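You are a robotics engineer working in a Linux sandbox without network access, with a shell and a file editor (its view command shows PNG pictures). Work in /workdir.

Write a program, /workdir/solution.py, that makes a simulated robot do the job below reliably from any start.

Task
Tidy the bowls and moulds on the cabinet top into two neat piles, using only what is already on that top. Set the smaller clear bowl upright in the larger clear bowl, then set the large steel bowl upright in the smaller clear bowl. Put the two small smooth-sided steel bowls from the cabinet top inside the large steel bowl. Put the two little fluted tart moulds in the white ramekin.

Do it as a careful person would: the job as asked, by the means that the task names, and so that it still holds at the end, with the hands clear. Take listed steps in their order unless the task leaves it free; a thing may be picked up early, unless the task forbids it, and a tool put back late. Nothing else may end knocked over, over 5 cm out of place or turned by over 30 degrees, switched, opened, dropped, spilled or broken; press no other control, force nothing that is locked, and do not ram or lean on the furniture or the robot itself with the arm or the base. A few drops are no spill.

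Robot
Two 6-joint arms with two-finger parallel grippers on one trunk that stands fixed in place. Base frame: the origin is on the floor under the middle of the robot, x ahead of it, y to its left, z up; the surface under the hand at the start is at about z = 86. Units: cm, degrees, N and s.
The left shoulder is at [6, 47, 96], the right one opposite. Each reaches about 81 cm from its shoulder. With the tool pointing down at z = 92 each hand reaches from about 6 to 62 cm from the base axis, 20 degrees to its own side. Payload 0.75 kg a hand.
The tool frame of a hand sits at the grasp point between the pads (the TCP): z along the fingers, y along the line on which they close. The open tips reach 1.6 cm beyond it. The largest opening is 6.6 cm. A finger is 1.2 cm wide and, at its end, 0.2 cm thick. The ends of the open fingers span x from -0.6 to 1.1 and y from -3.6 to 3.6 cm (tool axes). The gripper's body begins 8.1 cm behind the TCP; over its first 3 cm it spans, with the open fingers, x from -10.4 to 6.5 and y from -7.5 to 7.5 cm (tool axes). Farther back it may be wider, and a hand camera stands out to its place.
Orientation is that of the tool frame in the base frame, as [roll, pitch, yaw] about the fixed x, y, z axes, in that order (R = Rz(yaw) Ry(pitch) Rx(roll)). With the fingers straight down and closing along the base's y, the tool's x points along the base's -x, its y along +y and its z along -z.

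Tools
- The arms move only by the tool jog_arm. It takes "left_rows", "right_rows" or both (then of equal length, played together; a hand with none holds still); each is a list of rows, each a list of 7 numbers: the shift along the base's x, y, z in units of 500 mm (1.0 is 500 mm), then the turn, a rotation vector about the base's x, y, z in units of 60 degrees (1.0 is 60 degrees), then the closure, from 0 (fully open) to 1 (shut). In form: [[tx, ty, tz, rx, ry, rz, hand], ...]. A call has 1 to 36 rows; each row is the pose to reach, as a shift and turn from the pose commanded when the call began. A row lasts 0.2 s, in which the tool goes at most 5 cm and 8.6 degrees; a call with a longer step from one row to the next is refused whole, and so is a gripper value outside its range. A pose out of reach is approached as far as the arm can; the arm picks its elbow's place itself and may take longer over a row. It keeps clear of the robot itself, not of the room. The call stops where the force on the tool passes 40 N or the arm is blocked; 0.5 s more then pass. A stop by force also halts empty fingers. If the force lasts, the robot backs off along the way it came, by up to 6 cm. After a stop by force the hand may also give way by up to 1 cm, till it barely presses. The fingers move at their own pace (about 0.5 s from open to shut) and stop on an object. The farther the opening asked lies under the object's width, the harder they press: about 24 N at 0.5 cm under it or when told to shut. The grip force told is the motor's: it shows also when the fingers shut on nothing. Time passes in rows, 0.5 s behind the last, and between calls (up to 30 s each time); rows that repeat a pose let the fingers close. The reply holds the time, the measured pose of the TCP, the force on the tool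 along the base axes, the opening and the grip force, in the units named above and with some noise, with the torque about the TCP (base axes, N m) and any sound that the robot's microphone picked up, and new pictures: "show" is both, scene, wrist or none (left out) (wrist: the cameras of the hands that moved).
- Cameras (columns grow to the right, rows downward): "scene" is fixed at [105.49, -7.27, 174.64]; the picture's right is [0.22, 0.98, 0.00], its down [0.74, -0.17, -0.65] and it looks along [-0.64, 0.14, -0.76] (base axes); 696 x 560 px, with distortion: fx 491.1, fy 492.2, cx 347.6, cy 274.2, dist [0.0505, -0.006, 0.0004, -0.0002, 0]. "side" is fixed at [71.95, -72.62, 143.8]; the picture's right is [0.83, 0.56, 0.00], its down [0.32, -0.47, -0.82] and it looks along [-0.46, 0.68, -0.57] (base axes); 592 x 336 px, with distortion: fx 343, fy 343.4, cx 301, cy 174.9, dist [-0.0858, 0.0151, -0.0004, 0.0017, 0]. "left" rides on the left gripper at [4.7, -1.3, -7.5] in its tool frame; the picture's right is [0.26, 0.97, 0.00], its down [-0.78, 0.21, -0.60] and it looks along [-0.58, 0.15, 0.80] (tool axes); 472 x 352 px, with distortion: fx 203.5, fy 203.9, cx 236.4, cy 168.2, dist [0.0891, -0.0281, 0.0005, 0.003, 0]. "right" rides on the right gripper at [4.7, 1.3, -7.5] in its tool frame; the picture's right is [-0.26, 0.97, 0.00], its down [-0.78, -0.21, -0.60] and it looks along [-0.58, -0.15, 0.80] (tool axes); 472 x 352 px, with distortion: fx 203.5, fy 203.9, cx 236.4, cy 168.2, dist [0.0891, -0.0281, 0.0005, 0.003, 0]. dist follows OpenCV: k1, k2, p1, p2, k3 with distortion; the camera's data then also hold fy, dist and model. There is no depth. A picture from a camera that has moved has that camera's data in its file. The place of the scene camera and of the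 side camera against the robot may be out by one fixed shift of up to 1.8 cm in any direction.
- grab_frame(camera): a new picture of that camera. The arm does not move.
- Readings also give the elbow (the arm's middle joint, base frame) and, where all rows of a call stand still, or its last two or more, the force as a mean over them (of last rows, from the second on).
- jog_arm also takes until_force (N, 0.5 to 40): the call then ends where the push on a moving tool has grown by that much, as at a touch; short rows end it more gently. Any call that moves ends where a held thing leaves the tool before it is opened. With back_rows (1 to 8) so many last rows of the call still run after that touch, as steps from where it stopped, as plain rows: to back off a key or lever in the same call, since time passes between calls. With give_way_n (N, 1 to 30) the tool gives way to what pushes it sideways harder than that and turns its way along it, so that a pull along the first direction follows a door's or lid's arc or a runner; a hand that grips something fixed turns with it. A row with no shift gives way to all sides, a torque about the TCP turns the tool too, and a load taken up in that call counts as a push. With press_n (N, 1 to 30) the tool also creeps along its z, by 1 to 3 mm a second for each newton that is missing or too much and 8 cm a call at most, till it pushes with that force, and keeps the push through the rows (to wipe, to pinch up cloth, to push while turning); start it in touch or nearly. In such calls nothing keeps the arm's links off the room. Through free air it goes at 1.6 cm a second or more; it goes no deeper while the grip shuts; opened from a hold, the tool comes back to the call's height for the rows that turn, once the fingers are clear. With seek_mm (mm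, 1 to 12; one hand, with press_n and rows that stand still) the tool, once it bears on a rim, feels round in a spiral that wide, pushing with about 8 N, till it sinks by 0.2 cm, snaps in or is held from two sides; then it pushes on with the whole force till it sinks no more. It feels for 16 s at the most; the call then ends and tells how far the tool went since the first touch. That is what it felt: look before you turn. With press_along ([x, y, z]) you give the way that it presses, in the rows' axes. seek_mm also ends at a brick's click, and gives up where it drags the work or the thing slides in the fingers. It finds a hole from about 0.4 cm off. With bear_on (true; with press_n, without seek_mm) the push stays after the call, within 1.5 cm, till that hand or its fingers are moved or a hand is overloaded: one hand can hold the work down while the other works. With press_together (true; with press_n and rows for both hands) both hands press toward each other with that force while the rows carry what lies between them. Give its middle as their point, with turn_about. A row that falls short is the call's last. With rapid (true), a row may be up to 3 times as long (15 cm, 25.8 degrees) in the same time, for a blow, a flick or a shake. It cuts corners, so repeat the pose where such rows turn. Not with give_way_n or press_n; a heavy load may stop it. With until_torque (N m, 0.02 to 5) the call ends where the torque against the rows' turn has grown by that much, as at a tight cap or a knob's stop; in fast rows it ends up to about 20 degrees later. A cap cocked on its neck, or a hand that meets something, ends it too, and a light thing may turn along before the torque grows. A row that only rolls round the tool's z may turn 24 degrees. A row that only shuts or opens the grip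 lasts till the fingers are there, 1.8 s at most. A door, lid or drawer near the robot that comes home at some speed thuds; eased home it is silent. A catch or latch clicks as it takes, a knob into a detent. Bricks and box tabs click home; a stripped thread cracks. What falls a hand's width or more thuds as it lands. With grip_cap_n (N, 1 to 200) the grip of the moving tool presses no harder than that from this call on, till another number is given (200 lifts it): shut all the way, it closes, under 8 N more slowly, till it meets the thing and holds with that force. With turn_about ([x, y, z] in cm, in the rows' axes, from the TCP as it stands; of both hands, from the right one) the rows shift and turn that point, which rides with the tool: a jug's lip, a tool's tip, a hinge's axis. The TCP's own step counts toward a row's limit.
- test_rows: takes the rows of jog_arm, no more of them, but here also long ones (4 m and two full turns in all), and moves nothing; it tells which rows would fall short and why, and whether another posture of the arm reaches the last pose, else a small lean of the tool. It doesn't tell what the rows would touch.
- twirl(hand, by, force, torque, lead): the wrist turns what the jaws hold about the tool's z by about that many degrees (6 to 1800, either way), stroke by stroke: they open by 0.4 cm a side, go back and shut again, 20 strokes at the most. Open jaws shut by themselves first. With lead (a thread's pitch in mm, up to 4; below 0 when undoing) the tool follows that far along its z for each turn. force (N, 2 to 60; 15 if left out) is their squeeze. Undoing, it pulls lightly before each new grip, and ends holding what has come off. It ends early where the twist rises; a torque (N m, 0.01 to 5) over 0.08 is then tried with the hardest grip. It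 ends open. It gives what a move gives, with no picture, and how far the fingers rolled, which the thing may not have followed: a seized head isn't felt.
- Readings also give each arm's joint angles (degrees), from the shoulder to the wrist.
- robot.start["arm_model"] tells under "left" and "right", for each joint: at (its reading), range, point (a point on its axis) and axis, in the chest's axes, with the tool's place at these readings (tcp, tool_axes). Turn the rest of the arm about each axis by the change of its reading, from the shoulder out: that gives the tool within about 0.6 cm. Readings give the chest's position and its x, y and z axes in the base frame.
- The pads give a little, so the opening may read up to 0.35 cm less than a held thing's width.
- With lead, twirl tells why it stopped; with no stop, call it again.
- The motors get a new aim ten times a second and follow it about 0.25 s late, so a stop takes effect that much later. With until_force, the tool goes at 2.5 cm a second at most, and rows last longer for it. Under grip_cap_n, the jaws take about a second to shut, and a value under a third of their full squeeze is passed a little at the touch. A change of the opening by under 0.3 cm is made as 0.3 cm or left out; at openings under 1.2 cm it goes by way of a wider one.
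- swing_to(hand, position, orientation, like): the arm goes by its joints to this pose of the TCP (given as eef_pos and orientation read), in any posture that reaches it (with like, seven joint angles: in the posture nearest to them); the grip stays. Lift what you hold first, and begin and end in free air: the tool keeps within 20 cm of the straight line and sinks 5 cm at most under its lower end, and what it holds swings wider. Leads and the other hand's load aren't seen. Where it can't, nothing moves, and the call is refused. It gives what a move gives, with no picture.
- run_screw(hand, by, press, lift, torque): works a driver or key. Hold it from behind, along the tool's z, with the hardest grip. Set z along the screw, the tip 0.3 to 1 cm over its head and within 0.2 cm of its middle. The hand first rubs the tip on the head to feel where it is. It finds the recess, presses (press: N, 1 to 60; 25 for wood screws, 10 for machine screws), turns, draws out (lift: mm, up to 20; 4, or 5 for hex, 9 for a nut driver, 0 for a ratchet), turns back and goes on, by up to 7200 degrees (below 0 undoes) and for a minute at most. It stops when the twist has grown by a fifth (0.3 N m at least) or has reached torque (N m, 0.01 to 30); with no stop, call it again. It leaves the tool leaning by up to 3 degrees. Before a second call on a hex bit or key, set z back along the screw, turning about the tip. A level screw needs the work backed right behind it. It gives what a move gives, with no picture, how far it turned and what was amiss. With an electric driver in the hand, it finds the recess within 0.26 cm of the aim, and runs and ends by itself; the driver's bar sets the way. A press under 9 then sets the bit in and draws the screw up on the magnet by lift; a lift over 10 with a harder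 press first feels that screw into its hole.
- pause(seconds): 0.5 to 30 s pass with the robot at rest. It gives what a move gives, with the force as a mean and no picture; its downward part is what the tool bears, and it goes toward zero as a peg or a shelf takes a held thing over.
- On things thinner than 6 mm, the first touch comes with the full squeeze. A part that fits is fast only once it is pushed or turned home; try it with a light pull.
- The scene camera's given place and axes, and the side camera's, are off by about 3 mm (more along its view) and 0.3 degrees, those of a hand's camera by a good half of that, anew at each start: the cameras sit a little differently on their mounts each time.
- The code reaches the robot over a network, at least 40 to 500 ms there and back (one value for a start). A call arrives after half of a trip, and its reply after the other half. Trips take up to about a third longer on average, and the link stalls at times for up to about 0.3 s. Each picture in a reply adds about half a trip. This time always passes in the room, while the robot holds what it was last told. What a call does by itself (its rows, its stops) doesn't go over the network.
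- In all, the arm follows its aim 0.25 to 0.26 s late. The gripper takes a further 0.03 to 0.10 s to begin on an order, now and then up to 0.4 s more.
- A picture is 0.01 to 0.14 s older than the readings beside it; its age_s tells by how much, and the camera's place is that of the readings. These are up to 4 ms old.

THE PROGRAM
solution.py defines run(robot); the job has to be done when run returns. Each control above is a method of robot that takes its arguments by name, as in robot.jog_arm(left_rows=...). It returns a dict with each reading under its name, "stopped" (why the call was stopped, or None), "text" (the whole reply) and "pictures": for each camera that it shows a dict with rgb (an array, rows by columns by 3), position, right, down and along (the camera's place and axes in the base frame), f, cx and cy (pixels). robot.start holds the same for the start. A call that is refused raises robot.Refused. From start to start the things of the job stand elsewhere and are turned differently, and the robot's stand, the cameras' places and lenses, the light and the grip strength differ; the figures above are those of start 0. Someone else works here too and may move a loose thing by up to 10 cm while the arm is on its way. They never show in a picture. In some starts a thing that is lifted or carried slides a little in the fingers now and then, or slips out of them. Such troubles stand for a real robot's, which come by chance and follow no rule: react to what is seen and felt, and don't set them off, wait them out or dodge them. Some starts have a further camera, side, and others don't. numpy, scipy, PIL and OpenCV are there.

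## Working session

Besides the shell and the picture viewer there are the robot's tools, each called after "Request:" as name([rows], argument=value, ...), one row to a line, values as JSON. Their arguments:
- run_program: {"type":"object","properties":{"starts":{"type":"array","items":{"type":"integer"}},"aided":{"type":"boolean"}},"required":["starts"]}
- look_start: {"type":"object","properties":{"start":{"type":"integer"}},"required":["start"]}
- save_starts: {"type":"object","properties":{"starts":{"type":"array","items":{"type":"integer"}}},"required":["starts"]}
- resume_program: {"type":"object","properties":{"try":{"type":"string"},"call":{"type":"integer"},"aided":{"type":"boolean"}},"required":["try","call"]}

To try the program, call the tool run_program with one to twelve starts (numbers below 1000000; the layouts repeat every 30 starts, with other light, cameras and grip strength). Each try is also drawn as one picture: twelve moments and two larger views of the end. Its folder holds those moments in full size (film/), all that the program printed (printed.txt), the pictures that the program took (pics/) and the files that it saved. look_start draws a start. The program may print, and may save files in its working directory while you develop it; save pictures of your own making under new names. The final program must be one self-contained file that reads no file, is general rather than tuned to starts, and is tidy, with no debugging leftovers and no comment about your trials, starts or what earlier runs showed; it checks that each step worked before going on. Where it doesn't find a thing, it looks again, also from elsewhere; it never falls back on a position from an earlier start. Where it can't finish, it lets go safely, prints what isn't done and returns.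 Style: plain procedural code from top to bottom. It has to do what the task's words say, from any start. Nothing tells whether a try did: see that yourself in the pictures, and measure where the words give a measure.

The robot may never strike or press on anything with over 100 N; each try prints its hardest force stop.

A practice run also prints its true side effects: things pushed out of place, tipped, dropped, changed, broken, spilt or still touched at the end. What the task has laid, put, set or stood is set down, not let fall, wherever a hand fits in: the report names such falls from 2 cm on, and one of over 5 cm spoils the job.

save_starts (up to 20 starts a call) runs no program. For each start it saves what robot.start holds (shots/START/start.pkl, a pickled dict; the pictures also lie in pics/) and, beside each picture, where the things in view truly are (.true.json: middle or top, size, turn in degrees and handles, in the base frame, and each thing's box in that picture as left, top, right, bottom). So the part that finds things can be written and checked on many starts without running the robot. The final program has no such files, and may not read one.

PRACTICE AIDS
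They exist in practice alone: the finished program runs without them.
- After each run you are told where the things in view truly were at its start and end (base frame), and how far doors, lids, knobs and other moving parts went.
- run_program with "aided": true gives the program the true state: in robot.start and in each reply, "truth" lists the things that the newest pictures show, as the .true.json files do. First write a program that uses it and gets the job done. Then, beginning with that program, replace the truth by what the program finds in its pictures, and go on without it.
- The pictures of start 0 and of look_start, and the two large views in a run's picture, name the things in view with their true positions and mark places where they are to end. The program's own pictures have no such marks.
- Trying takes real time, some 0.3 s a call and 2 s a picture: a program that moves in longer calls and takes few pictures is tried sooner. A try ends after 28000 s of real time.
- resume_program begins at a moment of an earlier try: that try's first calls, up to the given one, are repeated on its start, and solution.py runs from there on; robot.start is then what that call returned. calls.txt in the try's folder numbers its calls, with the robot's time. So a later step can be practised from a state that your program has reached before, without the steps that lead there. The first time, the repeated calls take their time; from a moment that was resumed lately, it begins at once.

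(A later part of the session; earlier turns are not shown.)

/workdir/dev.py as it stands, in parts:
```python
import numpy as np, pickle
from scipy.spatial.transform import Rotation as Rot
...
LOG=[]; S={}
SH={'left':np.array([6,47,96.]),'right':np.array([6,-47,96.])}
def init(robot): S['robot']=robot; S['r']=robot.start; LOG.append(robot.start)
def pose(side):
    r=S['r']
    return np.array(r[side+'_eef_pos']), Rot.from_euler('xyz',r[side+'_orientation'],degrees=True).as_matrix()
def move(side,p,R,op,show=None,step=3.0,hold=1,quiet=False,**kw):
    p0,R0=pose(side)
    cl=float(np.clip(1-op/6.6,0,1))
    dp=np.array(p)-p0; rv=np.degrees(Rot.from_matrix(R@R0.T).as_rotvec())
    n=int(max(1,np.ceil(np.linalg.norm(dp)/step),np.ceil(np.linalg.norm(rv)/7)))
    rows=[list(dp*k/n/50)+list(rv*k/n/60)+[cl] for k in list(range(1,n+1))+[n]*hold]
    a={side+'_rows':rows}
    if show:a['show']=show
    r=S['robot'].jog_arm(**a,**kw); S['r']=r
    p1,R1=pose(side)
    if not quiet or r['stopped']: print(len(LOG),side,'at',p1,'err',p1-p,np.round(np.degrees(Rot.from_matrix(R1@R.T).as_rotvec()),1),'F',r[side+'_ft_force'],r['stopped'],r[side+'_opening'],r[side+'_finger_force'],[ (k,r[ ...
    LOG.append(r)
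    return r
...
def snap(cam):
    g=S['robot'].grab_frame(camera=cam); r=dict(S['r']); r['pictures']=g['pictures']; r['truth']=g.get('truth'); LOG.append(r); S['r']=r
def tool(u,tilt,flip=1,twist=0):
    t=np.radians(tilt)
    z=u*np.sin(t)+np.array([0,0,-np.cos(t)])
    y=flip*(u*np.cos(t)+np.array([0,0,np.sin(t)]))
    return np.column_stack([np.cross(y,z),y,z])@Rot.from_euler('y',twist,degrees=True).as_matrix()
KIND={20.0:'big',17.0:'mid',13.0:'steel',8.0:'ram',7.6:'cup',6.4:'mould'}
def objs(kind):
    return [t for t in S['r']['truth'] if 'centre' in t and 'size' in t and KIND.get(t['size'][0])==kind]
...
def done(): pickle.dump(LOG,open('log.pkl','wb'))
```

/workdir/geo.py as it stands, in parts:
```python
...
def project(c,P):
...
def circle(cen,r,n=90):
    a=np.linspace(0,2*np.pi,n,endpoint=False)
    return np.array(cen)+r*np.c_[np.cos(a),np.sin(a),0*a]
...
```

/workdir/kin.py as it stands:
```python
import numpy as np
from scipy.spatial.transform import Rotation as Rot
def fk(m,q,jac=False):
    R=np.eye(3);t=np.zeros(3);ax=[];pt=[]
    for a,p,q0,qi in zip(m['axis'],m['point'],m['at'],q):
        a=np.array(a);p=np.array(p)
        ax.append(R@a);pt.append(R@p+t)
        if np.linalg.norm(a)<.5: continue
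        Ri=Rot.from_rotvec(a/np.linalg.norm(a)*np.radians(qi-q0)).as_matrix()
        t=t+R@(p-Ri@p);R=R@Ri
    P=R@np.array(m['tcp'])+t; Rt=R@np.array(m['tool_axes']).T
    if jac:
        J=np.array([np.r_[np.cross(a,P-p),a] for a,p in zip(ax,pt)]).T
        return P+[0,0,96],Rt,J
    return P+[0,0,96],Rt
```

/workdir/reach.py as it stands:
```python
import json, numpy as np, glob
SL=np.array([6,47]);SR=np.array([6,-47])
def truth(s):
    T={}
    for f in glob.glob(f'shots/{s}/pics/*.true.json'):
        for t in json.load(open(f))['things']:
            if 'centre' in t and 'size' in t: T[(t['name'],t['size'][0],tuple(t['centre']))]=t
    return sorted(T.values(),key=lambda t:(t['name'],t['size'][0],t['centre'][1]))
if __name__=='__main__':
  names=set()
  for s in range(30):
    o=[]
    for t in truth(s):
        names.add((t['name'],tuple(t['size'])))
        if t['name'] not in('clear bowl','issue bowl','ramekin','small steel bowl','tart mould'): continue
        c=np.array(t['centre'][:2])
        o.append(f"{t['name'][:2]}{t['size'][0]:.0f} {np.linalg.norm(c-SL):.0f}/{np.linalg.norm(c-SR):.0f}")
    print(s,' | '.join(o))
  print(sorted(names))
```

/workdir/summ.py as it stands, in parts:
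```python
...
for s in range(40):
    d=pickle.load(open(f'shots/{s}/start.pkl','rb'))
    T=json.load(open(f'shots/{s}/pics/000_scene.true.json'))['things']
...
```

```bash
cd /workdir; python3 - <<'E'
s=open('dev.py').read()
s=s.replace("r=S['robot'].jog_arm(**a,**kw); S['r']=r","t0=time.time(); c0=S['r']['clock']; r=S['robot'].jog_arm(**a,**kw); S['r']=r; r['cmd']=(side,dp,rv,op); r['dt']=(time.time()-t0,r['clock']-c0)")
s=s.replace("g=S['robot'].grab_frame(camera=cam); r=dict(S['r']);","t0=time.time(); g=S['robot'].grab_frame(camera=cam); print('snap',cam,round(time.time()-t0,1)); r=dict(S['r']); r.pop('cmd',None);")
s=s.replace("import numpy as np, pickle","import numpy as np, pickle, time")
open('dev.py','w').write(s)
E
cat > solution.py <<'E'
import sys; sys.path.insert(0,'/workdir')
from dev import *
Z=np.array([0,0,1.])
def look(side,c,rad,top,tilt,back):
    flip=1 if side=='right' else -1
    c=np.array([c[0],c[1],86+top])
    u=c-SH[side];u[2]=0;u/=np.linalg.norm(u)
    R=tool(u,tilt,flip)
    h=c-u*rad-R[:,2]*back
    move(side,[h[0]-2*u[0],h[1]-2*u[1],103],R,3,quiet=True,step=4.5)
    move(side,h,R,3,quiet=True,step=2,show='wrist')
    move(side,h+Z*5-2*u,R,3,quiet=True,step=2)
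def run(robot):
    print(time.time())
    init(robot)
    P={k:sorted([t['centre'] for t in objs(k)],key=lambda c:c[1]) for k in KIND.values()}
    print(P)
    look('right',P['mould'][0],3,2.7,20,7)
    look('right',P['ram'][0],3,5,5,7)
    look('right',P['steel'][0],6.4,6.1,25,7)
    move('right',[30,-40,110],pose('right')[1],3,step=4.5)
    look('left',P['cup'][1],3.8,3.4,10,7)
    look('left',P['mid'][0],8.4,6.9,25,7)
    if P['big']: look('left',P['big'][0],10,8.1,35,7)
    snap('left');snap('scene');snap('side')
    print([np.round(r['dt'],1).tolist() for r in LOG if 'cmd' in r])
    print(time.time())
    done()
E
```

```text
(no output)
```

Request:
run_program(starts=[1,2,8], aided=true)

```text
start 1: the program ran to its end; ended at 33 s after 22 calls; force stops 0; side effects: none; picture: runs/005_start1/film.png
truly, at the start (base frame, cm): clear bowl middle [69.3, 17.8, 89.4], turned 172.0 degrees; glass bowl top [58.5, -4.6, 86.4], turned 6.0 degrees; issue bowl middle [66.3, -29.3, 89.0], turned -1.0 degrees; glass bowl top [69.3, 17.8, 86.4], turned 172.0 degrees; small steel bowl middle [41.0, 3.2, 87.7], turned 90.0 degrees; store bowl top [66.3, -29.3, 86.4], turned -1.0 degrees; small steel bowl middle [51.3, 14.6, 87.7], turned -2.0 degrees; tart mould middle [42.0, -6.0, 87.4], turned -56.0 degrees; ramekin top [40.1, -18.4, 86.4], turned -148.0 degrees; tart mould middle [40.0, -42.8, 87.4], turned -39.0 degrees; ramekin middle [39.9, -18.5, 88.5], turned -148.0 degrees; clear bowl middle [58.5, -4.6, 90.0], turned 6.0 degrees; baking cabinet drawer five middle [49.9, -9.0, 71.1], slid to 0.0 (shut 0.0, open 36.8)
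truly, at the end (base frame, cm): clear bowl middle [69.3, 17.8, 89.4], turned 172.0 degrees; glass bowl top [58.5, -4.6, 86.4], turned 6.0 degrees; issue bowl middle [66.3, -29.3, 89.0], turned -1.0 degrees; glass bowl top [69.3, 17.8, 86.4], turned 172.0 degrees; small steel bowl middle [41.0, 3.2, 87.7], turned 90.0 degrees; store bowl top [66.3, -29.3, 86.4], turned -1.0 degrees; small steel bowl middle [51.3, 14.6, 87.7], turned -2.0 degrees; tart mould middle [42.0, -6.0, 87.4], turned -56.0 degrees; ramekin top [40.1, -18.4, 86.4], turned -148.0 degrees; tart mould middle [40.0, -42.8, 87.4], turned -39.0 degrees; clear bowl middle [58.5, -4.6, 90.0], turned 6.0 degrees; ramekin middle [39.9, -18.5, 88.5], turned -148.0 degrees; baking cabinet drawer five middle [49.9, -9.0, 71.1], slid to 0.0 (shut 0.0, open 36.8); baking cabinet drawer one middle [49.9, 33.0, 71.1], slid to 0.0 (shut 0.0, open 36.8)
truly, parts that move: baking cabinet drawer five slides from 0 (shut) to 368 (open) mm: 0 at the start, 0 to 0 on the way, 0 at the end; baking cabinet drawer nine slides from 0 (shut) to 368 (open) mm: 0 at the start, 0 to 0 on the way, 0 at the end; baking cabinet drawer one slides from 0 (shut) to 368 (open) mm: 0 at the start, 0 to 0 on the way, 0 at the end
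1798195218.4392142
{'big': [[58.5, -4.6, 90.0]], 'mid': [[69.3, 17.8, 89.4]], 'steel': [[66.3, -29.3, 89.0]], 'ram': [[39.9, -18.5, 88.5]], 'cup': [[41.0, 3.2, 87.7], [51.3, 14.6, 87.7]], 'mould': [[40.0, -42.8, 87.4], [42.0, -6.0, 87.4]]}
10 right at [ 30.05 -39.9  112.12] err [0.05 0.1  2.12] [ 0.6 -2.2 -0. ] F [9.4, 2.7, 7.5] None 3.0 0.0 []
snap left 1.6
snap scene 2.4
snap side 1.5
[[8.2, 3.4], [6.0, 1.7], [4.2, 1.4], [5.0, 1.9], [4.5, 1.4], [3.1, 1.4], [5.9, 1.9], [4.3, 1.4], [3.4, 1.4], [5.2, 2.1], [9.3, 3.3], [4.7, 1.5], [3.5, 1.4], [4.8, 1.4], [4.7, 1.3], [3.4, 1.4], [3.8, 1.8], [5.5, 1.3], [2.7, 1.2]]
1798195315.9004245

start 2: the program ran to its end; ended at 32 s after 22 calls; force stops 0; side effects: none; picture: runs/005_start2/film.png
truly, at the start (base frame, cm): clear bowl middle [62.3, 38.2, 89.4], turned 25.0 degrees; glass bowl top [64.9, 10.3, 86.4], turned 155.0 degrees; issue bowl middle [59.2, -14.6, 89.0], turned -1.0 degrees; glass bowl top [62.3, 38.2, 86.4], turned 25.0 degrees; small steel bowl middle [32.4, 22.0, 87.7], turned -75.0 degrees; store bowl top [59.2, -14.6, 86.4], turned -1.0 degrees; small steel bowl middle [37.2, 37.2, 87.7], turned 116.0 degrees; tart mould middle [43.6, 8.3, 87.4], turned -74.0 degrees; ramekin top [38.3, -7.4, 86.4], turned 66.0 degrees; tart mould middle [45.4, -19.2, 87.4], turned -170.0 degrees; ramekin middle [38.4, -7.2, 88.5], turned 66.0 degrees; clear bowl middle [64.9, 10.3, 90.0], turned 155.0 degrees; baking cabinet drawer one middle [44.9, 48.0, 71.1], slid to 0.0 (shut 0.0, open 36.8)
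truly, at the end (base frame, cm): clear bowl middle [62.3, 38.2, 89.4], turned 25.0 degrees; glass bowl top [64.9, 10.3, 86.4], turned 155.0 degrees; issue bowl middle [59.2, -14.6, 89.0], turned -1.0 degrees; glass bowl top [62.3, 38.2, 86.4], turned 25.0 degrees; small steel bowl middle [32.4, 22.0, 87.7], turned -75.0 degrees; store bowl top [59.2, -14.6, 86.4], turned -1.0 degrees; small steel bowl middle [37.2, 37.2, 87.7], turned 116.0 degrees; tart mould middle [43.6, 8.3, 87.4], turned -74.0 degrees; ramekin top [38.3, -7.4, 86.4], turned 66.0 degrees; tart mould middle [45.4, -19.2, 87.4], turned -170.0 degrees; clear bowl middle [64.9, 10.3, 90.0], turned 155.0 degrees; ramekin middle [38.4, -7.2, 88.5], turned 66.0 degrees; tea towel middle [57.1, -44.9, 86.1], its own corners [[74.8, -65.7, 86.1], [71.7, -23.4, 86.1], [40.1, -24.7, 86.1], [43.2, -67.0, 86.2]], 100% lying open; baking cabinet drawer nine middle [44.9, -36.0, 71.1], slid to 0.0 (shut 0.0, open 36.8)
truly, parts that move: baking cabinet drawer one slides from 0 (shut) to 368 (open) mm: 0 at the start, 0 to 0 on the way, 0 at the end; baking cabinet drawer nine slides from 0 (shut) to 368 (open) mm: 0 at the start, 0 to 0 on the way, 0 at the end; baking cabinet drawer five slides from 0 (shut) to 368 (open) mm: 0 at the start, 0 to 0 on the way, 0 at the end
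1798195217.1333497
{'big': [[64.9, 10.3, 90.0]], 'mid': [[62.3, 38.2, 89.4]], 'steel': [[59.2, -14.6, 89.0]], 'ram': [[38.4, -7.2, 88.5]], 'cup': [[32.4, 22.0, 87.7], [37.2, 37.2, 87.7]], 'mould': [[45.4, -19.2, 87.4], [43.6, 8.3, 87.4]]}
10 right at [ 30.26 -39.86 112.48] err [0.26 0.14 2.48] [ 1.2 -1.8 -0. ] F [10.2, 3.4, 7.7] None 3.0 0.0 []
snap left 2.6
snap scene 1.9
snap side 1.4
[[6.2, 2.6], [5.2, 1.6], [3.6, 1.4], [4.5, 1.3], [5.1, 1.6], [3.2, 1.4], [3.6, 1.8], [5.8, 1.4], [2.5, 1.2], [4.9, 2.1], [7.1, 3.0], [6.9, 1.6], [2.8, 1.4], [4.2, 1.7], [4.5, 1.4], [4.4, 1.4], [4.4, 1.8], [4.3, 1.4], [3.4, 1.4]]
1798195309.6254108

start 8: the program ran to its end; ended at 43 s after 22 calls; force stops 0; side effects: none; picture: runs/005_start8/film.png
truly, at the start (base frame, cm): clear bowl middle [62.6, 28.9, 89.4], turned 142.0 degrees; glass bowl top [57.5, 4.6, 86.4], turned 180.0 degrees; issue bowl middle [66.0, -17.1, 89.0], turned -89.0 degrees; glass bowl top [62.6, 28.9, 86.4], turned 142.0 degrees; small steel bowl middle [32.9, 13.2, 87.7], turned 144.0 degrees; store bowl top [66.0, -17.1, 86.4], turned -89.0 degrees; small steel bowl middle [36.4, 28.5, 87.7], turned -39.0 degrees; tart mould middle [32.9, -0.3, 87.4], turned -166.0 degrees; ramekin top [46.7, -16.4, 86.4], turned 52.0 degrees; tart mould middle [34.6, -33.5, 87.4], turned -152.0 degrees; ramekin middle [46.8, -16.2, 88.5], turned 52.0 degrees; clear bowl middle [57.5, 4.6, 90.0], turned 180.0 degrees
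truly, at the end (base frame, cm): clear bowl middle [62.6, 28.9, 89.4], turned 142.0 degrees; glass bowl top [57.5, 4.6, 86.4], turned 180.0 degrees; issue bowl middle [66.0, -17.1, 89.0], turned -89.0 degrees; glass bowl top [62.6, 28.9, 86.4], turned 142.0 degrees; small steel bowl middle [32.9, 13.2, 87.7], turned 144.0 degrees; store bowl top [66.0, -17.1, 86.4], turned -89.0 degrees; small steel bowl middle [36.4, 28.5, 87.7], turned -39.0 degrees; tart mould middle [32.9, -0.3, 87.4], turned -166.0 degrees; ramekin top [46.7, -16.4, 86.4], turned 52.0 degrees; tart mould middle [34.6, -33.5, 87.4], turned -152.0 degrees; clear bowl middle [57.5, 4.6, 90.0], turned 180.0 degrees; ramekin middle [46.8, -16.2, 88.5], turned 52.0 degrees; tea towel middle [57.1, -49.9, 86.1], its own corners [[74.8, -70.7, 86.1], [71.7, -28.5, 86.1], [40.1, -29.8, 86.1], [43.2, -72.0, 86.2]], 100% lying open; baking cabinet drawer nine middle [44.9, -41.0, 71.1], slid to 0.0 (shut 0.0, open 36.8)
truly, parts that move: baking cabinet drawer nine slides from 0 (shut) to 368 (open) mm: 0 at the start, 0 to 0 on the way, 0 at the end; baking cabinet drawer one slides from 0 (shut) to 368 (open) mm: 0 at the start, 0 to 0 on the way, 0 at the end
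1798195219.8894813
{'big': [[57.5, 4.6, 90.0]], 'mid': [[62.6, 28.9, 89.4]], 'steel': [[66.0, -17.1, 89.0]], 'ram': [[46.8, -16.2, 88.5]], 'cup': [[32.9, 13.2, 87.7], [36.4, 28.5, 87.7]], 'mould': [[34.6, -33.5, 87.4], [32.9, -0.3, 87.4]]}
10 right at [ 30.1  -39.84 112.68] err [0.1  0.16 2.68] [ 1.2 -2.2 -0.1] F [9.9, 4.4, 8.1] None 3.0 0.1 []
snap left 2.4
snap scene 3.3
snap side 2.9
[[6.7, 3.0], [7.8, 2.2], [5.6, 2.0], [5.3, 2.3], [5.7, 1.9], [5.1, 2.0], [4.3, 1.9], [5.6, 1.9], [6.0, 2.0], [6.4, 2.8], [7.7, 3.1], [6.7, 2.0], [4.3, 1.9], [4.6, 2.2], [6.0, 1.7], [4.8, 2.0], [5.0, 2.1], [6.5, 1.7], [4.4, 2.0]]
1798195337.200812
```

```bash
cd /workdir; tail -n 12 runs/*_start[128]/printed.txt | cut -c1-420
```

```text
==> runs/005_start1/printed.txt <==
1798195218.4392142
{'big': [[58.5, -4.6, 90.0]], 'mid': [[69.3, 17.8, 89.4]], 'steel': [[66.3, -29.3, 89.0]], 'ram': [[39.9, -18.5, 88.5]], 'cup': [[41.0, 3.2, 87.7], [51.3, 14.6, 87.7]], 'mould': [[40.0, -42.8, 87.4], [42.0, -6.0, 87.4]]}
10 right at [ 30.05 -39.9  112.12] err [0.05 0.1  2.12] [ 0.6 -2.2 -0. ] F [9.4, 2.7, 7.5] None 3.0 0.0 []
snap left 1.6
snap scene 2.4
snap side 1.5
[[8.2, 3.4], [6.0, 1.7], [4.2, 1.4], [5.0, 1.9], [4.5, 1.4], [3.1, 1.4], [5.9, 1.9], [4.3, 1.4], [3.4, 1.4], [5.2, 2.1], [9.3, 3.3], [4.7, 1.5], [3.5, 1.4], [4.8, 1.4], [4.7, 1.3], [3.4, 1.4], [3.8, 1.8], [5.5, 1.3], [2.7, 1.2]]
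1798195315.9004245

==> runs/005_start2/printed.txt <==
1798195217.1333497
{'big': [[64.9, 10.3, 90.0]], 'mid': [[62.3, 38.2, 89.4]], 'steel': [[59.2, -14.6, 89.0]], 'ram': [[38.4, -7.2, 88.5]], 'cup': [[32.4, 22.0, 87.7], [37.2, 37.2, 87.7]], 'mould': [[45.4, -19.2, 87.4], [43.6, 8.3, 87.4]]}
10 right at [ 30.26 -39.86 112.48] err [0.26 0.14 2.48] [ 1.2 -1.8 -0. ] F [10.2, 3.4, 7.7] None 3.0 0.0 []
snap left 2.6
snap scene 1.9
snap side 1.4
[[6.2, 2.6], [5.2, 1.6], [3.6, 1.4], [4.5, 1.3], [5.1, 1.6], [3.2, 1.4], [3.6, 1.8], [5.8, 1.4], [2.5, 1.2], [4.9, 2.1], [7.1, 3.0], [6.9, 1.6], [2.8, 1.4], [4.2, 1.7], [4.5, 1.4], [4.4, 1.4], [4.4, 1.8], [4.3, 1.4], [3.4, 1.4]]
1798195309.6254108

==> runs/005_start8/printed.txt <==
1798195219.8894813
{'big': [[57.5, 4.6, 90.0]], 'mid': [[62.6, 28.9, 89.4]], 'steel': [[66.0, -17.1, 89.0]], 'ram': [[46.8, -16.2, 88.5]], 'cup': [[32.9, 13.2, 87.7], [36.4, 28.5, 87.7]], 'mould': [[34.6, -33.5, 87.4], [32.9, -0.3, 87.4]]}
10 right at [ 30.1  -39.84 112.68] err [0.1  0.16 2.68] [ 1.2 -2.2 -0.1] F [9.9, 4.4, 8.1] None 3.0 0.1 []
snap left 2.4
snap scene 3.3
snap side 2.9
[[6.7, 3.0], [7.8, 2.2], [5.6, 2.0], [5.3, 2.3], [5.7, 1.9], [5.1, 2.0], [4.3, 1.9], [5.6, 1.9], [6.0, 2.0], [6.4, 2.8], [7.7, 3.1], [6.7, 2.0], [4.3, 1.9], [4.6, 2.2], [6.0, 1.7], [4.8, 2.0], [5.0, 2.1], [6.5, 1.7], [4.4, 2.0]]
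1798195337.200812
```

```bash
cd /workdir; cat >> kin.py <<'E'
K6=[0,1,3,4,5,6]
def ikn(m,q,P,R):
    q=np.array(q,float)
    for i in range(30):
        p,r,J=fk(m,q,True)
        e=np.r_[P-p,Rot.from_matrix(R@r.T).as_rotvec()]
        q[K6]+=np.degrees(np.linalg.lstsq(J[:,K6],e,rcond=None)[0]).clip(-8,8)
        if np.abs(e).max()<1e-4:break
    return q
E
python3 - <<'E'
import sys; sys.path.insert(0,'/workdir')
from geo import *; from kin import *
np.set_printoptions(precision=2,suppress=True,linewidth=200)
for s in (1,8):
  L=pickle.load(open(f'/workdir/runs/005_start{s}/log.pkl','rb'))
  M=L[0]['arm_model']
  C={k:(np.array(L[0][k+'_eef_pos']),Rot.from_euler('xyz',L[0][k+'_orientation'],degrees=True).as_matrix()) for k in('left','right')}
  print(s,C['left'][0],C['right'][0],L[0]['left_ft_force'],L[0]['right_ft_force'])
  for i,r in enumerate(L):
    if 'cmd' not in r: continue
    side,dp,rv,op=r['cmd']
    C[side]=(C[side][0]+dp,Rot.from_rotvec(np.radians(rv)).as_matrix()@C[side][1])
    q=np.array(r[side+'_joint angles'])
    qc=ikn(M[side],q,*C[side])
    dq=q-np.array(L[i-1][side+'_joint angles'])
    print(i,side,'q',q[K6],'dq',dq[K6],'cmd-q',(qc-q)[K6],'lead',C[side][0]-r[side+'_eef_pos'])
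E
```

```text
1 [ 36.08  67.87 109.54] [ 30.98 -17.16 110.71] [-1.0, -0.6, -0.7] [-0.2, -0.7, -0.6]
1 right q [  7.7 -30.  125.5  -1.1  64.9  90.9] dq [-42.4 -37.3  53.7  -1.1 -36.7  41. ] cmd-q [-0.7   0.09  0.54  1.16 -1.03 -1.02] lead [ 0.12  0.07 -0.27]
2 right q [  7.2 -23.2 135.9  -0.4  46.2  90.5] dq [ -0.5   6.8  10.4   0.7 -18.7  -0.4] cmd-q [-0.77  2.01 -0.3   1.89 -0.99 -2.03] lead [ 0.47  0.14 -0.66]
3 right q [  6.8 -27.2 131.1   0.3  57.6  89.4] dq [-0.4 -4.  -4.8  0.7 11.4 -1.1] cmd-q [-0.6  -0.05 -0.48  1.35 -0.23 -1.15] lead [0.3  0.19 0.39]
4 right q [39.5  1.1 93.7  0.2 79.3 89.6] dq [ 32.7  28.3 -37.4  -0.1  21.7   0.2] cmd-q [-0.04  1.12 -1.15  0.84  0.15 -0.34] lead [ 0.26  0.56 -0.13]
5 right q [40.   7.2 95.7  0.2 71.6 90. ] dq [ 0.5  6.1  2.   0.  -7.7  0.4] cmd-q [-0.01  1.37 -0.7   0.74 -0.06 -0.48] lead [ 0.15  0.42 -0.65]
6 right q [40.4  4.1 93.4  0.  79.8 90.5] dq [ 0.4 -3.1 -2.3 -0.2  8.2  0.5] cmd-q [-0.42 -0.64 -0.45  0.81 -0.5  -0.9 ] lead [0.25 0.18 0.71]
7 right q [16.2 13.8 79.9  0.  60.4 89.3] dq [-24.2   9.7 -13.5   0.  -19.4  -1.2] cmd-q [-0.07 -0.07  0.5   1.05 -1.12 -0.38] lead [ 0.08  0.27 -0.16]
8 right q [16.3 18.9 82.   0.1 52.9 90. ] dq [ 0.1  5.1  2.1  0.1 -7.5  0.7] cmd-q [-0.02  0.56  0.09  1.04 -0.04 -0.56] lead [-0.05  0.28 -0.52]
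9 right q [16.4 16.6 80.3  0.1 60.9 90.1] dq [ 0.1 -2.3 -1.7  0.   8.   0.1] cmd-q [-0.08 -2.   -0.24  0.94 -0.06 -0.5 ] lead [-0.15  0.19  1.94]
10 right q [ 16.3 -35.3 113.    0.2  77.8  90. ] dq [ -0.1 -51.9  32.7   0.1  16.9  -0.1] cmd-q [-0.4  -0.48  0.67  0.91 -0.18 -0.51] lead [-0.2   0.09 -0.18]
11 left q [35.9 19.2 69.6 -0.8 83.  90.5] dq [ 70.6  16.   -9.8  -0.7 -16.6 125.3] cmd-q [-0.35 -0.59  1.43  0.85 -2.64 -0.58] lead [ 0.28 -0.21 -0.22]
12 left q [35.8 24.1 75.3 -0.3 69.9 90.1] dq [ -0.1   4.9   5.7   0.5 -13.1  -0.4] cmd-q [-0.59 -0.53  1.67  1.34 -2.23 -1.03] lead [ 0.06  0.08 -0.34]
13 left q [35.7 20.7 75.4  0.1 76.1 90. ] dq [-0.1 -3.4  0.1  0.4  6.2 -0.1] cmd-q [-0.77 -2.73  0.72  1.22 -1.28 -0.97] lead [0.13 0.23 1.96]
14 left q [24.5 22.9 64.6  0.3 66.4 89.6] dq [-11.2   2.2 -10.8   0.2  -9.7  -0.4] cmd-q [-0.54 -0.53  0.98  1.38 -2.63 -0.91] lead [ 0.43 -0.11  0.24]
15 left q [24.5 29.2 64.7  0.4 60.8 89.6] dq [ 0.   6.3  0.1  0.1 -5.6  0. ] cmd-q [-0.27 -0.17  0.24  1.18 -1.86 -0.72] lead [ 0.45 -0.24  0.27]
16 left q [24.8 27.1 62.   0.1 67.8 89.9] dq [ 0.3 -2.1 -2.7 -0.3  7.   0.3] cmd-q [-0.35 -2.51  0.46  0.96 -1.64 -0.55] lead [ 0.06 -0.03  2.48]
17 left q [44.7 20.8 73.1 -0.5 50.8 90.7] dq [ 19.9  -6.3  11.1  -0.6 -17.    0.8] cmd-q [-0.58 -2.25  1.22  1.91 -2.46 -1.85] lead [-0.01  0.09  1.93]
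18 left q [44.6 23.4 73.3  0.  46.5 90. ] dq [-0.1  2.6  0.2  0.5 -4.3 -0.7] cmd-q [-0.65 -0.08  0.65  2.13 -2.24 -2.12] lead [ 0.39 -0.2   0.06]
19 left q [44.6 23.  71.3  0.2 52.9 89.9] dq [ 0.  -0.4 -2.   0.2  6.4 -0.1] cmd-q [-0.75 -2.46  0.24  1.77 -1.66 -1.82] lead [0.28 0.19 2.58]
8 [ 31.78  72.88 109.4 ] [ 26.81 -11.1  110.74] [1.2, -0.2, 1.5] [-0.2, -0.4, 0.3]
1 right q [ 25.5 -35.8 128.9  -0.7  67.3  90.3] dq [-34.4 -48.7  64.8  -0.7 -36.4  30.5] cmd-q [-0.25  0.39  0.61  0.76 -1.4  -0.39] lead [ 0.19  0.22 -0.39]
2 right q [ 25.7 -28.4 139.5  -0.4  47.3  90.9] dq [  0.2   7.4  10.6   0.3 -20.    0.6] cmd-q [-0.7   2.02  0.31  1.41 -1.12 -1.76] lead [ 0.15  0.11 -0.97]
3 right q [ 25.1 -33.1 135.2   0.2  60.   89.8] dq [-0.6 -4.7 -4.3  0.6 12.7 -1.1] cmd-q [-0.59  0.02 -0.22  1.04 -0.68 -1.28] lead [0.26 0.19 0.2 ]
4 right q [36.7 14.6 75.4  0.1 84.  89.5] dq [ 11.6  47.7 -59.8  -0.1  24.   -0.3] cmd-q [ 0.02  0.94 -0.46  0.69 -0.37 -0.14] lead [ 0.18  0.47 -0.52]
5 right q [37.2 20.5 77.2  0.1 76.9 90. ] dq [ 0.5  5.9  1.8  0.  -7.1  0.5] cmd-q [-0.08  1.03 -0.33  0.56 -0.19 -0.26] lead [ 0.12  0.25 -0.69]
6 right q [37.2 17.5 76.7  0.1 83.2 90. ] dq [ 0.  -3.  -0.5  0.   6.3  0. ] cmd-q [-0.26 -1.08 -1.4   0.55  0.58 -0.21] lead [0.19 0.15 1.62]
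7 right q [26.6 21.4 67.  -0.2 65.  90.2] dq [-10.6   3.9  -9.7  -0.3 -18.2   0.2] cmd-q [-0.31  0.89 -1.06  0.98 -0.13 -0.58] lead [ 0.46  0.18 -0.08]
8 right q [26.4 28.  67.8  0.2 58.4 90. ] dq [-0.2  6.6  0.8  0.4 -6.6 -0.2] cmd-q [-0.25  1.04 -1.26  0.84  0.72 -0.75] lead [ 0.26  0.15 -0.27]
9 right q [26.4 25.8 66.4  0.1 65.6 90.1] dq [ 0.  -2.2 -1.4 -0.1  7.2  0.1] cmd-q [-0.19 -1.76 -1.12  0.84  0.48 -0.86] lead [-0.02  0.07  2.41]
10 right q [ 11.5 -34.8 111.7   6.4  79.3  75.4] dq [-14.9 -60.6  45.3   6.3  13.7 -14.7] cmd-q [-0.82 -0.19  0.65  0.96 -0.15 -1.38] lead [-0.12 -0.09 -0.27]
11 left q [ 32.2 -20.4 116.7  -0.9  75.7  91. ] dq [ 77.3 -23.3  36.5  -0.9 -23.4 136.1] cmd-q [-1.07  0.43 -0.08  1.09 -2.24 -1.28] lead [ 0.84 -0.31 -0.07]
12 left q [ 31.2 -12.3 121.8   0.   59.6  89.7] dq [ -1.    8.1   5.1   0.9 -16.1  -1.3] cmd-q [-0.9  -0.14  1.77  1.37 -2.6  -1.37] lead [ 0.04  0.06 -0.71]
13 left q [ 31.1 -18.2 120.9   0.3  68.7  89.7] dq [-0.1 -5.9 -0.9  0.3  9.1  0. ] cmd-q [-0.76 -1.78  0.7   1.01 -1.4  -1.  ] lead [0.06 0.01 0.57]
14 left q [18.   3.2 95.1  0.1 56.5 90.1] dq [-13.1  21.4 -25.8  -0.2 -12.2   0.4] cmd-q [-0.75 -0.76  0.96  1.2  -2.49 -1.18] lead [0.38 0.19 0.35]
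15 left q [17.7  8.8 94.9 -0.3 50.9 90.6] dq [-0.3  5.6 -0.2 -0.4 -5.6  0.5] cmd-q [-0.72 -0.62  1.41  1.65 -2.67 -1.96] lead [0.21 0.09 0.01]
16 left q [17.7  5.  93.2 -0.2 58.4 90. ] dq [ 0.  -3.8 -1.7  0.1  7.5 -0.6] cmd-q [-0.74 -2.18  0.88  1.88 -2.17 -1.93] lead [0.07 0.06 1.47]
17 left q [39.   5.7 94.4  0.8 43.8 89.2] dq [ 21.3   0.7   1.2   1.  -14.6  -0.8] cmd-q [-0.31 -0.32  0.22  1.79 -2.26 -1.99] lead [ 0.28 -0.44  0.55]
18 left q [39.3 12.3 92.3  0.8 40.4 89.1] dq [ 0.3  6.6 -2.1  0.  -3.4 -0.1] cmd-q [-0.1  -0.17  0.66  1.17 -2.76 -1.35] lead [ 0.32 -0.39  0.29]
19 left q [39.6  9.1 90.4 -0.1 46.8 89.8] dq [ 0.3 -3.2 -1.9 -0.9  6.4  0.7] cmd-q [-0.32 -2.48  0.84  1.22 -1.94 -1.08] lead [-0.06  0.08  1.96]
```

```bash
cd /workdir; cat > det.py <<'E'
from geo import *
import time
from reach import truth
KN={20.0:'big',17.0:'mid',13.0:'steel',8.0:'ram',7.6:'cup',6.4:'mould'}
SHAPE={'big':(9.9,8.1),'mid':(8.4,6.9),'steel':(6.4,6.1),'ram':(4.0,5.0),'cup':(3.8,3.4),'mould':(3.05,2.7)}
def edge_field(pic,sig=0.8,k=2.0):
    g=np.log(pic['rgb'].astype(np.float32).mean(2)+25)
    g=cv2.GaussianBlur(g,(0,0),sig)
    gx=cv2.Sobel(g,-1,1,0)/8; gy=cv2.Sobel(g,-1,0,1)/8
    gx-=cv2.GaussianBlur(gx,(0,0),3); gy-=cv2.GaussianBlur(gy,(0,0),3)
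    e=gx*gx+gy*gy
    n=np.percentile(e,30)
    b=lambda a,s=0.8:cv2.GaussianBlur(a,(0,0),s)
    den=b(e)+k*k*n*3
    return np.dstack([b(gx*gx)/den,b(gx*gy)/den,b(gy*gy)/den])
X0,X1,Y0,Y1,RES=14,95,-62,62,0.25
def ring_map(pic,F,r,z):
    X,Y=np.meshgrid(np.arange(X0,X1,RES),np.arange(Y0,Y1,RES),indexing='ij')
    uv=project(pic,np.stack([X,Y,np.full_like(X,z)],-1)).astype(np.float32)
    T=cv2.remap(F,uv[...,0],uv[...,1],cv2.INTER_LINEAR)
    ux,uy=np.gradient(uv[...,0]);vx,vy=np.gradient(uv[...,1])
    a,b,c=T[...,0],T[...,1],T[...,2]
    xx=a*ux*ux+2*b*ux*vx+c*vx*vx; yy=a*uy*uy+2*b*uy*vy+c*vy*vy; xy=a*ux*uy+b*(ux*vy+uy*vx)+c*vx*vy
    s=(a+c)/(xx+yy+1e-9)
    C=((xx-yy)*s).astype(np.float32);Sn=(2*xy*s).astype(np.float32)
    n=int(r/RES)+4; dx,dy=np.mgrid[-n:n+1,-n:n+1]*RES
    w=np.exp(-.5*((np.hypot(dx,dy)-r)/0.14)**2); w/=w.sum(); t=2*np.arctan2(dy,dx)
    return cv2.filter2D(C,-1,w*np.cos(t),borderType=0)+cv2.filter2D(Sn,-1,w*np.sin(t),borderType=0)
def peaks(m,n=5,sep=3):
    m=m.copy();o=[]
    for _ in range(n):
        i,j=np.unravel_index(m.argmax(),m.shape); o.append((X0+i*RES,Y0+j*RES,float(m[i,j])))
        cv2.circle(m,(int(j),int(i)),int(sep/RES),-9,-1)
    return np.array(o)
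def gt(s):
    G={}
    for t in truth(s):
        k=KN.get(t['size'][0])
        if k: G.setdefault(k,[]).append(t['centre'][:2])
    if 'big' not in G:
        for f in glob.glob(f'shots/{s}/pics/*.true.json'):
            for t in json.load(open(f))['things']:
                if t['name']=='glass bowl' and t['size'][0]==8.1: G['big']=[t['top'][:2]]
    return G
if __name__=='__main__':
  import sys
  cam=sys.argv[1]
  for s in range(40):
    pic=pickle.load(open(f'shots/{s}/start.pkl','rb'))['pictures'][cam]
    t0=time.time();F=edge_field(pic);G=gt(s);o=[]
    for k,(r,h) in SHAPE.items():
        if k not in G: o.append(k+' ?');continue
        m=ring_map(pic,F,r,86+h); P=peaks(m,12)
        d=np.linalg.norm(P[:,None,:2]-np.array(G[k])[None],axis=2)
        ok=d.min(1)<3
        tr=[P[d[:,i]<3,2].max() if (d[:,i]<3).any() else 0 for i in range(len(G[k]))]
        o.append(f"{k} {min(tr):.2f}/{P[~ok,2].max():.2f}{'*' if min(tr)<P[~ok,2].max() else ' '}")
    print(s,' | '.join(o),round(time.time()-t0,2))
E
python3 det.py scene
```

```text
0 big 0.53/0.41  | mid 0.60/0.43  | steel 0.67/0.44  | ram 0.95/0.56  | cup 0.54/0.95* | mould 0.60/0.78* 0.15
1 big 0.57/0.35  | mid 0.49/0.41  | steel 0.67/0.50  | ram 0.96/0.51  | cup 0.40/0.96* | mould 0.61/0.56  0.13
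2 big 0.58/0.31  | mid 0.49/0.38  | steel 0.73/0.52  | ram 0.96/0.59  | cup 0.48/0.95* | mould 0.65/0.65* 0.14
3 big 0.58/0.41  | mid 0.56/0.42  | steel 0.66/0.40  | ram 0.92/0.60  | cup 0.64/0.93* | mould 0.65/0.73* 0.13
4 big 0.53/0.44  | mid 0.49/0.42  | steel 0.58/0.43  | ram 0.90/0.70  | cup 0.67/0.90* | mould 0.42/0.84* 0.14
5 big 0.32/0.30  | mid 0.39/0.32  | steel 0.53/0.41  | ram 0.63/0.77* | cup 0.60/0.55  | mould 0.52/0.46  0.12
6 big 0.31/0.37* | mid 0.40/0.32  | steel 0.60/0.46  | ram 0.94/0.48  | cup 0.40/0.92* | mould 0.48/0.50* 0.14
7 big 0.46/0.34  | mid 0.37/0.39* | steel 0.56/0.36  | ram 0.84/0.67  | cup 0.00/0.84* | mould 0.53/0.58* 0.13
8 big 0.36/0.32  | mid 0.41/0.42* | steel 0.58/0.50  | ram 0.93/0.51  | cup 0.51/0.91* | mould 0.50/0.71* 0.12
9 big 0.55/0.45  | mid 0.45/0.46* | steel 0.52/0.45  | ram 0.92/0.71  | cup 0.47/0.92* | mould 0.60/0.83* 0.13
10 big 0.49/0.31  | mid 0.52/0.44  | steel 0.65/0.46  | ram 0.96/0.51  | cup 0.00/0.95* | mould 0.57/0.59* 0.13
11 big 0.48/0.39  | mid 0.46/0.42  | steel 0.51/0.49  | ram 0.86/0.70  | cup 0.62/0.87* | mould 0.52/0.79* 0.13
12 big 0.51/0.37  | mid 0.41/0.44* | steel 0.68/0.44  | ram 0.83/0.65  | cup 0.00/0.84* | mould 0.58/0.63* 0.12
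13 big 0.25/0.35* | mid 0.34/0.36* | steel 0.57/0.36  | ram 0.89/0.57  | cup 0.42/0.88* | mould 0.49/0.52* 0.13
14 big 0.42/0.42  | mid 0.42/0.40  | steel 0.60/0.38  | ram 0.88/0.61  | cup 0.52/0.88* | mould 0.53/0.68* 0.13
15 big 0.47/0.36  | mid 0.55/0.38  | steel 0.64/0.44  | ram 0.76/0.57  | cup 0.60/0.71* | mould 0.49/0.66* 0.12
16 big 0.47/0.35  | mid 0.41/0.43* | steel 0.83/0.38  | ram 0.96/0.57  | cup 0.53/0.95* | mould 0.65/0.67* 0.13
17 big 0.58/0.34  | mid 0.60/0.43  | steel 0.66/0.41  | ram 0.95/0.57  | cup 0.50/0.95* | mould 0.60/0.62* 0.13
18 big 0.48/0.35  | mid 0.50/0.32  | steel 0.59/0.39  | ram 0.88/0.56  | cup 0.60/0.88* | mould 0.47/0.66* 0.13
19 big 0.30/0.29  | mid 0.28/0.34* | steel 0.71/0.36  | ram 0.93/0.66  | cup 0.52/0.90* | mould 0.58/0.80* 0.13
20 big 0.53/0.36  | mid 0.62/0.37  | steel 0.57/0.54  | ram 0.94/0.59  | cup 0.49/0.94* | mould 0.46/0.76* 0.14
21 big 0.61/0.42  | mid 0.58/0.38  | steel 0.65/0.49  | ram 0.95/0.46  | cup 0.45/0.93* | mould 0.57/0.53  0.13
22 big 0.30/0.29  | mid 0.40/0.31  | steel 0.64/0.34  | ram 0.92/0.53  | cup 0.54/0.91* | mould 0.66/0.61  0.14
23 big 0.55/0.40  | mid 0.48/0.36  | steel 0.65/0.52  | ram 0.94/0.50  | cup 0.35/0.94* | mould 0.67/0.61  0.12
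24 big 0.61/0.37  | mid 0.49/0.37  | steel 0.69/0.54  | ram 0.95/0.51  | cup 0.42/0.95* | mould 0.65/0.63  0.13
25 big 0.41/0.40  | mid 0.50/0.44  | steel 0.53/0.41  | ram 0.92/0.58  | cup 0.46/0.93* | mould 0.43/0.77* 0.12
26 big 0.46/0.32  | mid 0.48/0.33  | steel 0.57/0.42  | ram 0.88/0.63  | cup 0.48/0.88* | mould 0.38/0.77* 0.12
27 big 0.47/0.33  | mid 0.42/0.39  | steel 0.51/0.35  | ram 0.89/0.60  | cup 0.58/0.88* | mould 0.57/0.64* 0.13
28 big 0.62/0.33  | mid 0.59/0.44  | steel 0.76/0.43  | ram 0.94/0.63  | cup 0.51/0.95* | mould 0.58/0.66* 0.13
29 big 0.55/0.38  | mid 0.44/0.38  | steel 0.61/0.56  | ram 0.95/0.55  | cup 0.39/0.94* | mould 0.53/0.53  0.14
30 big 0.55/0.36  | mid 0.38/0.49* | steel 0.84/0.34  | ram 0.94/0.61  | cup 0.57/0.94* | mould 0.63/0.70* 0.12
31 big 0.61/0.32  | mid 0.67/0.40  | steel 0.63/0.39  | ram 0.89/0.61  | cup 0.55/0.84* | mould 0.60/0.73* 0.12
32 big 0.69/0.41  | mid 0.67/0.49  | steel 0.64/0.48  | ram 0.84/0.67  | cup 0.57/0.82* | mould 0.58/0.66* 0.13
33 big 0.52/0.45  | mid 0.52/0.44  | steel 0.69/0.41  | ram 0.90/0.63  | cup 0.57/0.91* | mould 0.56/0.71* 0.12
34 big 0.66/0.42  | mid 0.51/0.44  | steel 0.71/0.44  | ram 0.90/0.46  | cup 0.00/0.92* | mould 0.47/0.66* 0.15
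35 big 0.62/0.41  | mid 0.61/0.46  | steel 0.66/0.41  | ram 0.96/0.53  | cup 0.58/0.95* | mould 0.62/0.65* 0.13
36 big 0.54/0.30  | mid 0.47/0.46  | steel 0.84/0.38  | ram 0.96/0.54  | cup 0.48/0.95* | mould 0.64/0.72* 0.14
37 big 0.47/0.34  | mid 0.53/0.36  | steel 0.60/0.49  | ram 0.86/0.59  | cup 0.58/0.87* | mould 0.56/0.75* 0.13
38 big 0.46/0.41  | mid 0.39/0.41* | steel 0.48/0.34  | ram 0.81/0.65  | cup 0.59/0.77* | mould 0.49/0.52* 0.14
39 big 0.46/0.32  | mid 0.46/0.33  | steel 0.58/0.38  | ram 0.94/0.46  | cup 0.48/0.94* | mould 0.53/0.60* 0.12
```

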